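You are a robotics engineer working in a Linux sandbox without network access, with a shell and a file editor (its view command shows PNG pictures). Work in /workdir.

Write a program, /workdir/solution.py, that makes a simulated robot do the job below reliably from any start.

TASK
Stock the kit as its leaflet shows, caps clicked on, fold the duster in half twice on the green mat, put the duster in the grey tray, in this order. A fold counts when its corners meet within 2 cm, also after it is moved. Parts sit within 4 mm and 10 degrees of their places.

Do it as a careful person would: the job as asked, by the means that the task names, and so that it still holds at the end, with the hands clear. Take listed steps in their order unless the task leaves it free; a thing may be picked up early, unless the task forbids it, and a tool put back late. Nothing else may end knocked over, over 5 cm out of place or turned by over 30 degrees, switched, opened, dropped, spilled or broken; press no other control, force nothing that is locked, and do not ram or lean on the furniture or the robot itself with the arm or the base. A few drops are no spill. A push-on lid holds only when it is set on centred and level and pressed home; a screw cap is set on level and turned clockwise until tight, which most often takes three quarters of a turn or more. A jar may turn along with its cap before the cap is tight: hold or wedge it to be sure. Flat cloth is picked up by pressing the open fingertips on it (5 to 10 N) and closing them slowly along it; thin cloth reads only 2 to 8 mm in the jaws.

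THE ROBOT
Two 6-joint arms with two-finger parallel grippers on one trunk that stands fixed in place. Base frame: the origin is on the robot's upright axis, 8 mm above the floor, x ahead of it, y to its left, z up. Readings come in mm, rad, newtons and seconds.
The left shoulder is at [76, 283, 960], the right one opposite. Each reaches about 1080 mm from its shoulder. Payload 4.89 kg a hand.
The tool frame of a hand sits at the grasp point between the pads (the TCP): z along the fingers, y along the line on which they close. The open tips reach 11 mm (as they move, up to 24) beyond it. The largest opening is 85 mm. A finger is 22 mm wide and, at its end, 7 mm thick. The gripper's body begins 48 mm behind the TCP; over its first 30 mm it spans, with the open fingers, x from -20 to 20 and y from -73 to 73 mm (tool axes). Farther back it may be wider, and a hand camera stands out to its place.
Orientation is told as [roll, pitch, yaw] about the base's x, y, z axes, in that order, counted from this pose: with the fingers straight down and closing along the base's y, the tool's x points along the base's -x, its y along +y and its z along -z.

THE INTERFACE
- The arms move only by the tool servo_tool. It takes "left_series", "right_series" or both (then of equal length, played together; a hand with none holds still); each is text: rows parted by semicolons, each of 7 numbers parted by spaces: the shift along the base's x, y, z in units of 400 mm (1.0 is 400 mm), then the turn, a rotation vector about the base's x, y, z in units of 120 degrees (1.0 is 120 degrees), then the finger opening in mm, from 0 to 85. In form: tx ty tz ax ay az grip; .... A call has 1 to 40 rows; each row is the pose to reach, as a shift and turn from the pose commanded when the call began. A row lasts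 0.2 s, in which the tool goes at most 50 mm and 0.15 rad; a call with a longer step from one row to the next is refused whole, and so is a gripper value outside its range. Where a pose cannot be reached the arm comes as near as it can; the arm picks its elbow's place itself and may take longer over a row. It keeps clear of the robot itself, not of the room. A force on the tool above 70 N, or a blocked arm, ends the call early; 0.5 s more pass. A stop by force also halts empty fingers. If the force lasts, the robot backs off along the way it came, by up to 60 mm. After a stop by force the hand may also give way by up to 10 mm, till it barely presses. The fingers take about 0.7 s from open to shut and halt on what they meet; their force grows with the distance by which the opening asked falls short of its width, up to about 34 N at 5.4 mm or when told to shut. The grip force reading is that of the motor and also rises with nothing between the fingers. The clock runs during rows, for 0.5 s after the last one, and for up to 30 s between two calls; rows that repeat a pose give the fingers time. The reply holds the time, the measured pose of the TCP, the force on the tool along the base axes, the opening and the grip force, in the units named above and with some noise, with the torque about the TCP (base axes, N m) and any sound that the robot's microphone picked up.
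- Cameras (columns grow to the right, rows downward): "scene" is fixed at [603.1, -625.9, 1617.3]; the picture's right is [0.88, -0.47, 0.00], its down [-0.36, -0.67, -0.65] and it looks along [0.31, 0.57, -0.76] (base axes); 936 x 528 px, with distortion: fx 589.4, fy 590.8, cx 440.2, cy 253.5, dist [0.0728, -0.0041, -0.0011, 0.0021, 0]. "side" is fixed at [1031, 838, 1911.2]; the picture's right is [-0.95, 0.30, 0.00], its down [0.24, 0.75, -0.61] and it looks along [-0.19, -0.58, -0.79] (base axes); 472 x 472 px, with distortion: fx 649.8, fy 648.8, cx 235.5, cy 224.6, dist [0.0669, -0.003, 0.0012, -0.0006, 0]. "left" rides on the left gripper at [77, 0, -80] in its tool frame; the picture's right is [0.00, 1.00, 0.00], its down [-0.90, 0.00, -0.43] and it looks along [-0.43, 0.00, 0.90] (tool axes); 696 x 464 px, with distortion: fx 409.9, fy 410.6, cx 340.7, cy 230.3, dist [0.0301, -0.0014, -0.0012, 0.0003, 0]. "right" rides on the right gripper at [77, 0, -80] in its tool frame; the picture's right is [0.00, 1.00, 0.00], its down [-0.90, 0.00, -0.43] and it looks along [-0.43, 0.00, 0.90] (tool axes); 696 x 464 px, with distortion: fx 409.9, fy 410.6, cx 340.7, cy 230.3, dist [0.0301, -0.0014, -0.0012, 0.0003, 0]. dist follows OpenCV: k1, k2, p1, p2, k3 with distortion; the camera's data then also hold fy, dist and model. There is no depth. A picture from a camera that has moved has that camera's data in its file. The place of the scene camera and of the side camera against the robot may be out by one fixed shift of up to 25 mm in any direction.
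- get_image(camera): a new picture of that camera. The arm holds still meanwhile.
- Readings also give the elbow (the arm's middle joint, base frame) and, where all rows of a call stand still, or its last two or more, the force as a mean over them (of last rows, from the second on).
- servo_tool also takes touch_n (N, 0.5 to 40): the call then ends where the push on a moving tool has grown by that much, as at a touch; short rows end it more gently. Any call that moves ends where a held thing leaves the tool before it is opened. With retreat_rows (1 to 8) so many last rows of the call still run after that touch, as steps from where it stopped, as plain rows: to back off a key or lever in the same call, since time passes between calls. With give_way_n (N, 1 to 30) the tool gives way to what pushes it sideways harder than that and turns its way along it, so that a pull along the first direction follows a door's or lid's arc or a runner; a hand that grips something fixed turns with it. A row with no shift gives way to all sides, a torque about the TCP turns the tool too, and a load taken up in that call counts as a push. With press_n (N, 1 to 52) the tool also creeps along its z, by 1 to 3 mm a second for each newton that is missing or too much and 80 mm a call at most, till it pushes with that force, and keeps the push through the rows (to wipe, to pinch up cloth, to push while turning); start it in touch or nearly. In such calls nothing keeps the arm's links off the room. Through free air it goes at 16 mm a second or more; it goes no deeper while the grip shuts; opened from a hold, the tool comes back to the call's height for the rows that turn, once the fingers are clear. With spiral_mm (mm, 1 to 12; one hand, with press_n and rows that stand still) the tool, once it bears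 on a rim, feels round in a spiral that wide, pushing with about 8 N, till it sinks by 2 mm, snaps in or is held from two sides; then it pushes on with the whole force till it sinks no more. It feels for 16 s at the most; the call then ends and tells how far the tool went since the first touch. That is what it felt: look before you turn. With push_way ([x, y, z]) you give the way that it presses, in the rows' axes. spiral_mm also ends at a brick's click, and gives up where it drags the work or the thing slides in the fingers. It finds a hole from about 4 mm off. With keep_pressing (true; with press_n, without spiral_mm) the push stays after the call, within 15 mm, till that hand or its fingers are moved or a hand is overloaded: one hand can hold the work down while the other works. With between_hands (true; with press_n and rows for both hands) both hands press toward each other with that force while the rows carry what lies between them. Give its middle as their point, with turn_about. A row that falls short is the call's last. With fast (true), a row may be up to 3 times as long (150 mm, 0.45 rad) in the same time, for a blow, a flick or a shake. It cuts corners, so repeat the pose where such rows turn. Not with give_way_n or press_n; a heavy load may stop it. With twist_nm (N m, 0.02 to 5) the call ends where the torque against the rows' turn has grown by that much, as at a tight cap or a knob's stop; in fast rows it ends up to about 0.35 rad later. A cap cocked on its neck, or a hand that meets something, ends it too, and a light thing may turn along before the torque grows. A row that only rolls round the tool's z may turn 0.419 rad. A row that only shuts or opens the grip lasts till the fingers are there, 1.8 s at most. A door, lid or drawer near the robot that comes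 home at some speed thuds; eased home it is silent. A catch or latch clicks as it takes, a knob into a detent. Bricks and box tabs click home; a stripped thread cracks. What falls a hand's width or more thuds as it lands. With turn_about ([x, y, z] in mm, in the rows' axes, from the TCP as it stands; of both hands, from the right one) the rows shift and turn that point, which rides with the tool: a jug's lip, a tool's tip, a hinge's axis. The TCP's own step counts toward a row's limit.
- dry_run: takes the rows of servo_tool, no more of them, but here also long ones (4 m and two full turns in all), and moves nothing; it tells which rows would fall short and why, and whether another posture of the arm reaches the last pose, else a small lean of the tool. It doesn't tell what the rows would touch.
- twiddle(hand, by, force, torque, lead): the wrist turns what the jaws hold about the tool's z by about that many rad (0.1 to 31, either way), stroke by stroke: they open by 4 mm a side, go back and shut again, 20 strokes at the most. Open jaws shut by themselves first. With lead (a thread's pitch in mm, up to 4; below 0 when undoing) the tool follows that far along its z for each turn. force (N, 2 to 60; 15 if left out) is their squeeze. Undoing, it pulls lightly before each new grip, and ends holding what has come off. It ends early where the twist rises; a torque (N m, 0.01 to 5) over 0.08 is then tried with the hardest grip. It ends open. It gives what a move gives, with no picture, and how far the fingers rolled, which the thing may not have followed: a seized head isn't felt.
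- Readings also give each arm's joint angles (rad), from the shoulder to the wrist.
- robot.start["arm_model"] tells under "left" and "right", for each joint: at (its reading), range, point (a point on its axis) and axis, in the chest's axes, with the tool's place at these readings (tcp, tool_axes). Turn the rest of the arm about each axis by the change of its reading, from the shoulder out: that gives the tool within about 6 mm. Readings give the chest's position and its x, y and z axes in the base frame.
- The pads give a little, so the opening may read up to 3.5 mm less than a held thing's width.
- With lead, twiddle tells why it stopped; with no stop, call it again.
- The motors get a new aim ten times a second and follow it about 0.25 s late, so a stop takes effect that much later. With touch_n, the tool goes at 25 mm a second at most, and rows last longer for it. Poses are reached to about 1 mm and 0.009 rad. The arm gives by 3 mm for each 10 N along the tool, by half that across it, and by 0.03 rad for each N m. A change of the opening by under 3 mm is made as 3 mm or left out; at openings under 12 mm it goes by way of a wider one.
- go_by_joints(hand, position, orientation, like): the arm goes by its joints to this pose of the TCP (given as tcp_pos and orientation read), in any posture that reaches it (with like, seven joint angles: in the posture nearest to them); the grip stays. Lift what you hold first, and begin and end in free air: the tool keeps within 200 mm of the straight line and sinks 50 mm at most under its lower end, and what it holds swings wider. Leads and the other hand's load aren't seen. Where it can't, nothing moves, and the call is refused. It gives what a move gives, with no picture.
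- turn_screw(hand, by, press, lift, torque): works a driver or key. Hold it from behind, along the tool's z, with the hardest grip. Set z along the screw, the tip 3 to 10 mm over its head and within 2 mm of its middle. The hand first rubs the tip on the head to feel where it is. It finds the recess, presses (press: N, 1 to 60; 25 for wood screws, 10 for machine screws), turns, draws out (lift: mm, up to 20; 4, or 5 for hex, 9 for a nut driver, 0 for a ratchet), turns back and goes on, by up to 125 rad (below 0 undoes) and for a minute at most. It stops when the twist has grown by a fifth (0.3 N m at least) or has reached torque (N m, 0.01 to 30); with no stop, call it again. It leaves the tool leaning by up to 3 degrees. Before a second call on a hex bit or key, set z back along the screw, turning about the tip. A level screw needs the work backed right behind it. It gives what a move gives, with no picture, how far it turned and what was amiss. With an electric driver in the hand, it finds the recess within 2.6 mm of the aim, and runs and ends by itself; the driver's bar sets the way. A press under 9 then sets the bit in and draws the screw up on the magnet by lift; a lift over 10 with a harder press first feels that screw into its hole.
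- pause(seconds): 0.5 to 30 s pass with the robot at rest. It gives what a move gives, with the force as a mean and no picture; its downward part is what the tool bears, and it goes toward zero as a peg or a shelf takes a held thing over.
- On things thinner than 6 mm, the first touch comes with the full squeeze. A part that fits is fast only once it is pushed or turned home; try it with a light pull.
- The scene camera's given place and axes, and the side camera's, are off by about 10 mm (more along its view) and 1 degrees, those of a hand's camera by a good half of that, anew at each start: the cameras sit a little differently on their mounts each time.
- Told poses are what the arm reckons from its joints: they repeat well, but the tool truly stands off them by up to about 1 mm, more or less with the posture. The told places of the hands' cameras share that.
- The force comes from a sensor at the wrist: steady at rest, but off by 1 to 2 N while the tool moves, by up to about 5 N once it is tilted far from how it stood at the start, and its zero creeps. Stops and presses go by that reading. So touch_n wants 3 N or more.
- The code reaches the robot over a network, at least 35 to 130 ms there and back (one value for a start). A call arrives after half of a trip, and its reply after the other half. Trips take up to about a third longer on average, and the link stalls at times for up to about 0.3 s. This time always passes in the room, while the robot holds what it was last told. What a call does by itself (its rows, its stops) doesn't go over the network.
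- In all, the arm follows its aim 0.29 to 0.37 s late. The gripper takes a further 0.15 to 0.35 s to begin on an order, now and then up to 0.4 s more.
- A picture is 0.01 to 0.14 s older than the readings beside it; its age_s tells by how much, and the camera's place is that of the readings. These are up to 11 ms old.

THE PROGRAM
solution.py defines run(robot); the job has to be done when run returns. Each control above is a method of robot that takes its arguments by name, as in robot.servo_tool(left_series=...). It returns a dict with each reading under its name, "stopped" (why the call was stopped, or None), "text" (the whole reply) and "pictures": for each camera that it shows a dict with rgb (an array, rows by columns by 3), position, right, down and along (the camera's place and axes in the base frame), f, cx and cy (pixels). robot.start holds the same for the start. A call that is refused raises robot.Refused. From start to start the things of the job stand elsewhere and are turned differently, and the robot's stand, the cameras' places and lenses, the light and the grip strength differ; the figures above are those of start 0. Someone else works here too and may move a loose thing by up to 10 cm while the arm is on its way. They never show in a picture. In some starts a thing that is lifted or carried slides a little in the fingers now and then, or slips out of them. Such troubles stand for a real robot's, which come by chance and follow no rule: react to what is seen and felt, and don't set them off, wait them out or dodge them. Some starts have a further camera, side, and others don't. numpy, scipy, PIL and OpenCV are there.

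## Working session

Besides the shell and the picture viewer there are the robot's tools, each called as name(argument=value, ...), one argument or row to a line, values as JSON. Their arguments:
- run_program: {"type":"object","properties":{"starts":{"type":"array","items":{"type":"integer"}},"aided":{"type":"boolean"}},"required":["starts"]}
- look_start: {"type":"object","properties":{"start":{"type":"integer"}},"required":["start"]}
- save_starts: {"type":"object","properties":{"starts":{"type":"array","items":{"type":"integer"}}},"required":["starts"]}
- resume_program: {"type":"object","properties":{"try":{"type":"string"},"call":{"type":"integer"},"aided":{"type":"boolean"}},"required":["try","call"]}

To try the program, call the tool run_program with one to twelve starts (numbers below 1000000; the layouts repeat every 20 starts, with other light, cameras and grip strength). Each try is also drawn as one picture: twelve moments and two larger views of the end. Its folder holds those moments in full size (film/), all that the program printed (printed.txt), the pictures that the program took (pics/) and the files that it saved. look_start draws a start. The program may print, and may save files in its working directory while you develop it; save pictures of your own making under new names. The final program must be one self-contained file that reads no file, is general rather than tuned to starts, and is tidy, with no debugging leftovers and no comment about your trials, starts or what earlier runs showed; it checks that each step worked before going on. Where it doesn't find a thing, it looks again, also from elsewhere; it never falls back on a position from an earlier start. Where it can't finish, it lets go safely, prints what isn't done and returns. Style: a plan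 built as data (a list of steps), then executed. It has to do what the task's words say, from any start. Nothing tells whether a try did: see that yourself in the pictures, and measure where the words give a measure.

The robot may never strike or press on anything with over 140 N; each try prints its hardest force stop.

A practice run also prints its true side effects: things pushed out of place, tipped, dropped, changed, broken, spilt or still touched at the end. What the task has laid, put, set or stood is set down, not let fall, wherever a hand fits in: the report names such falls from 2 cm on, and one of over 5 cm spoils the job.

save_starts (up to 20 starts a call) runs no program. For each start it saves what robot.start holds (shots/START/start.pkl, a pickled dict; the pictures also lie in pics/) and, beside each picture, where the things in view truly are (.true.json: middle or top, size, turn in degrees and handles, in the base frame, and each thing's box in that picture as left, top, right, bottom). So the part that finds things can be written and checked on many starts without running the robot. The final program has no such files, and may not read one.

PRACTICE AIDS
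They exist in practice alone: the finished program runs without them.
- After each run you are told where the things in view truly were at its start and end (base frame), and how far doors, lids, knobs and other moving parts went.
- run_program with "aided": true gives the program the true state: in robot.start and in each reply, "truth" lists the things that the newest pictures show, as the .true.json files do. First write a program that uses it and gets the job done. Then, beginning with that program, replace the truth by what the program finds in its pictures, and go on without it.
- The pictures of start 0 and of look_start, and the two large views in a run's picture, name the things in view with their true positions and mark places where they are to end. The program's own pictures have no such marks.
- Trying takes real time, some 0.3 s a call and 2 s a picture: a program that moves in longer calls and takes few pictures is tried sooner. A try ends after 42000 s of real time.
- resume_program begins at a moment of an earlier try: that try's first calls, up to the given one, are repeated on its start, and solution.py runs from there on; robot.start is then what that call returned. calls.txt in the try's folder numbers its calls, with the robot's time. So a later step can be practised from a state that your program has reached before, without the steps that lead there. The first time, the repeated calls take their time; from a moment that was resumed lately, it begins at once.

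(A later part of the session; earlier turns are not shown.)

View /tmp/m8002.png

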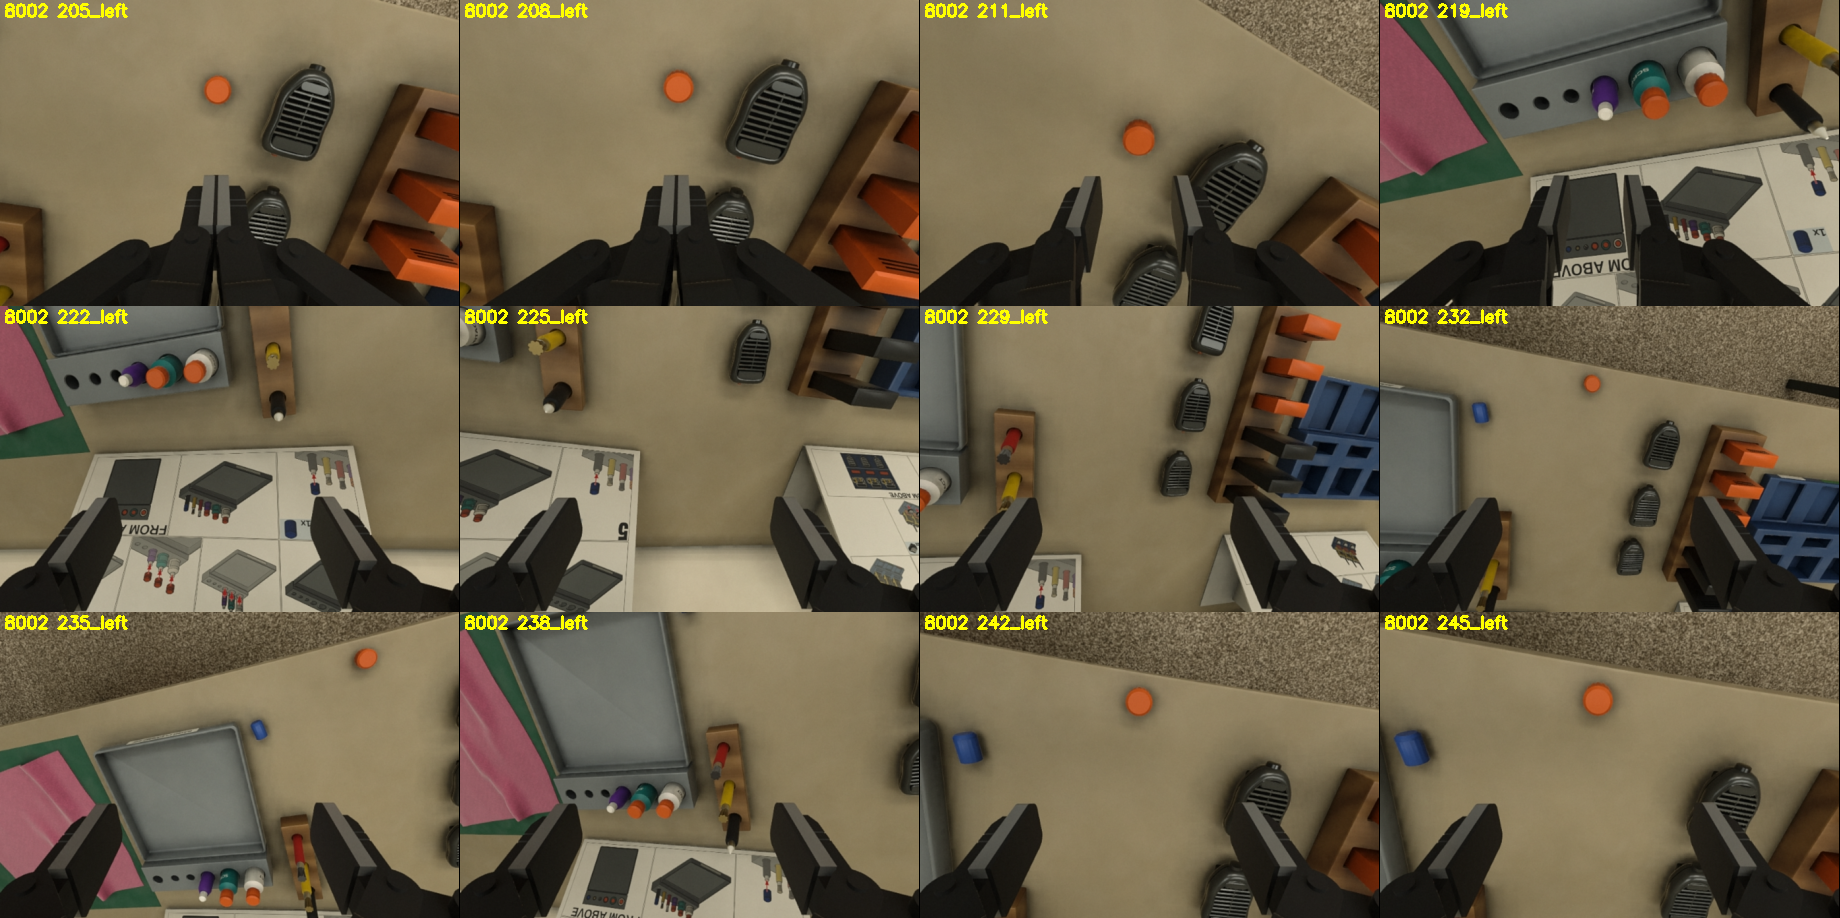

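View /tmp/m8014.png

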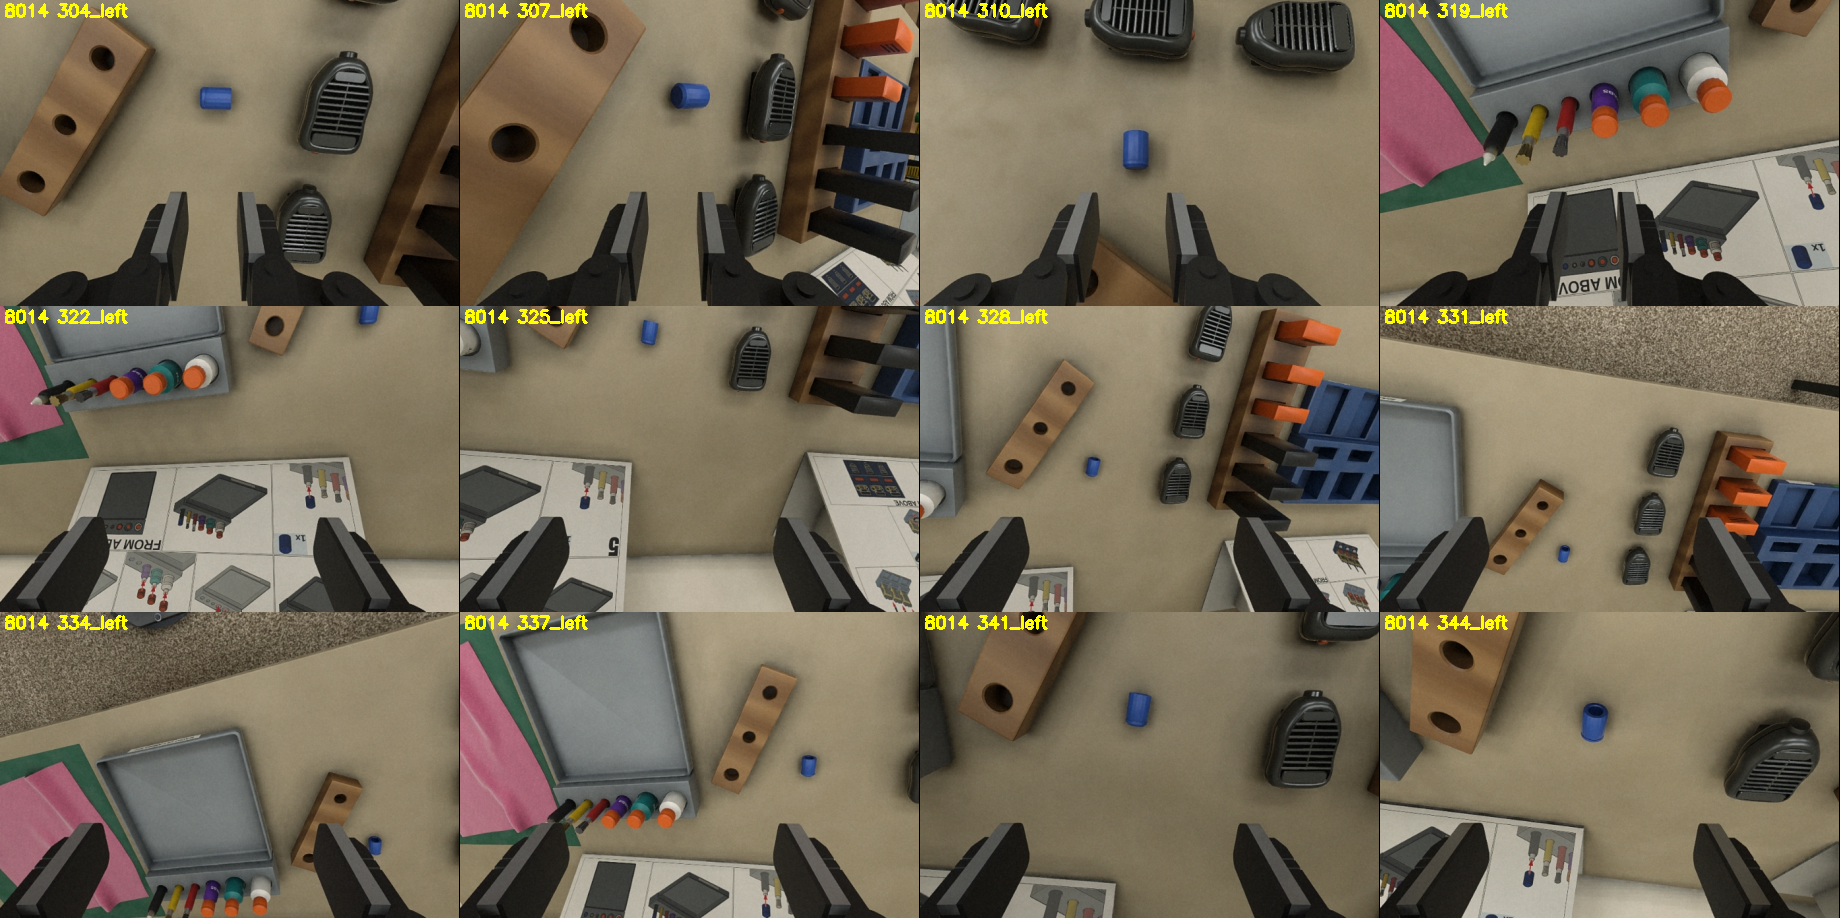

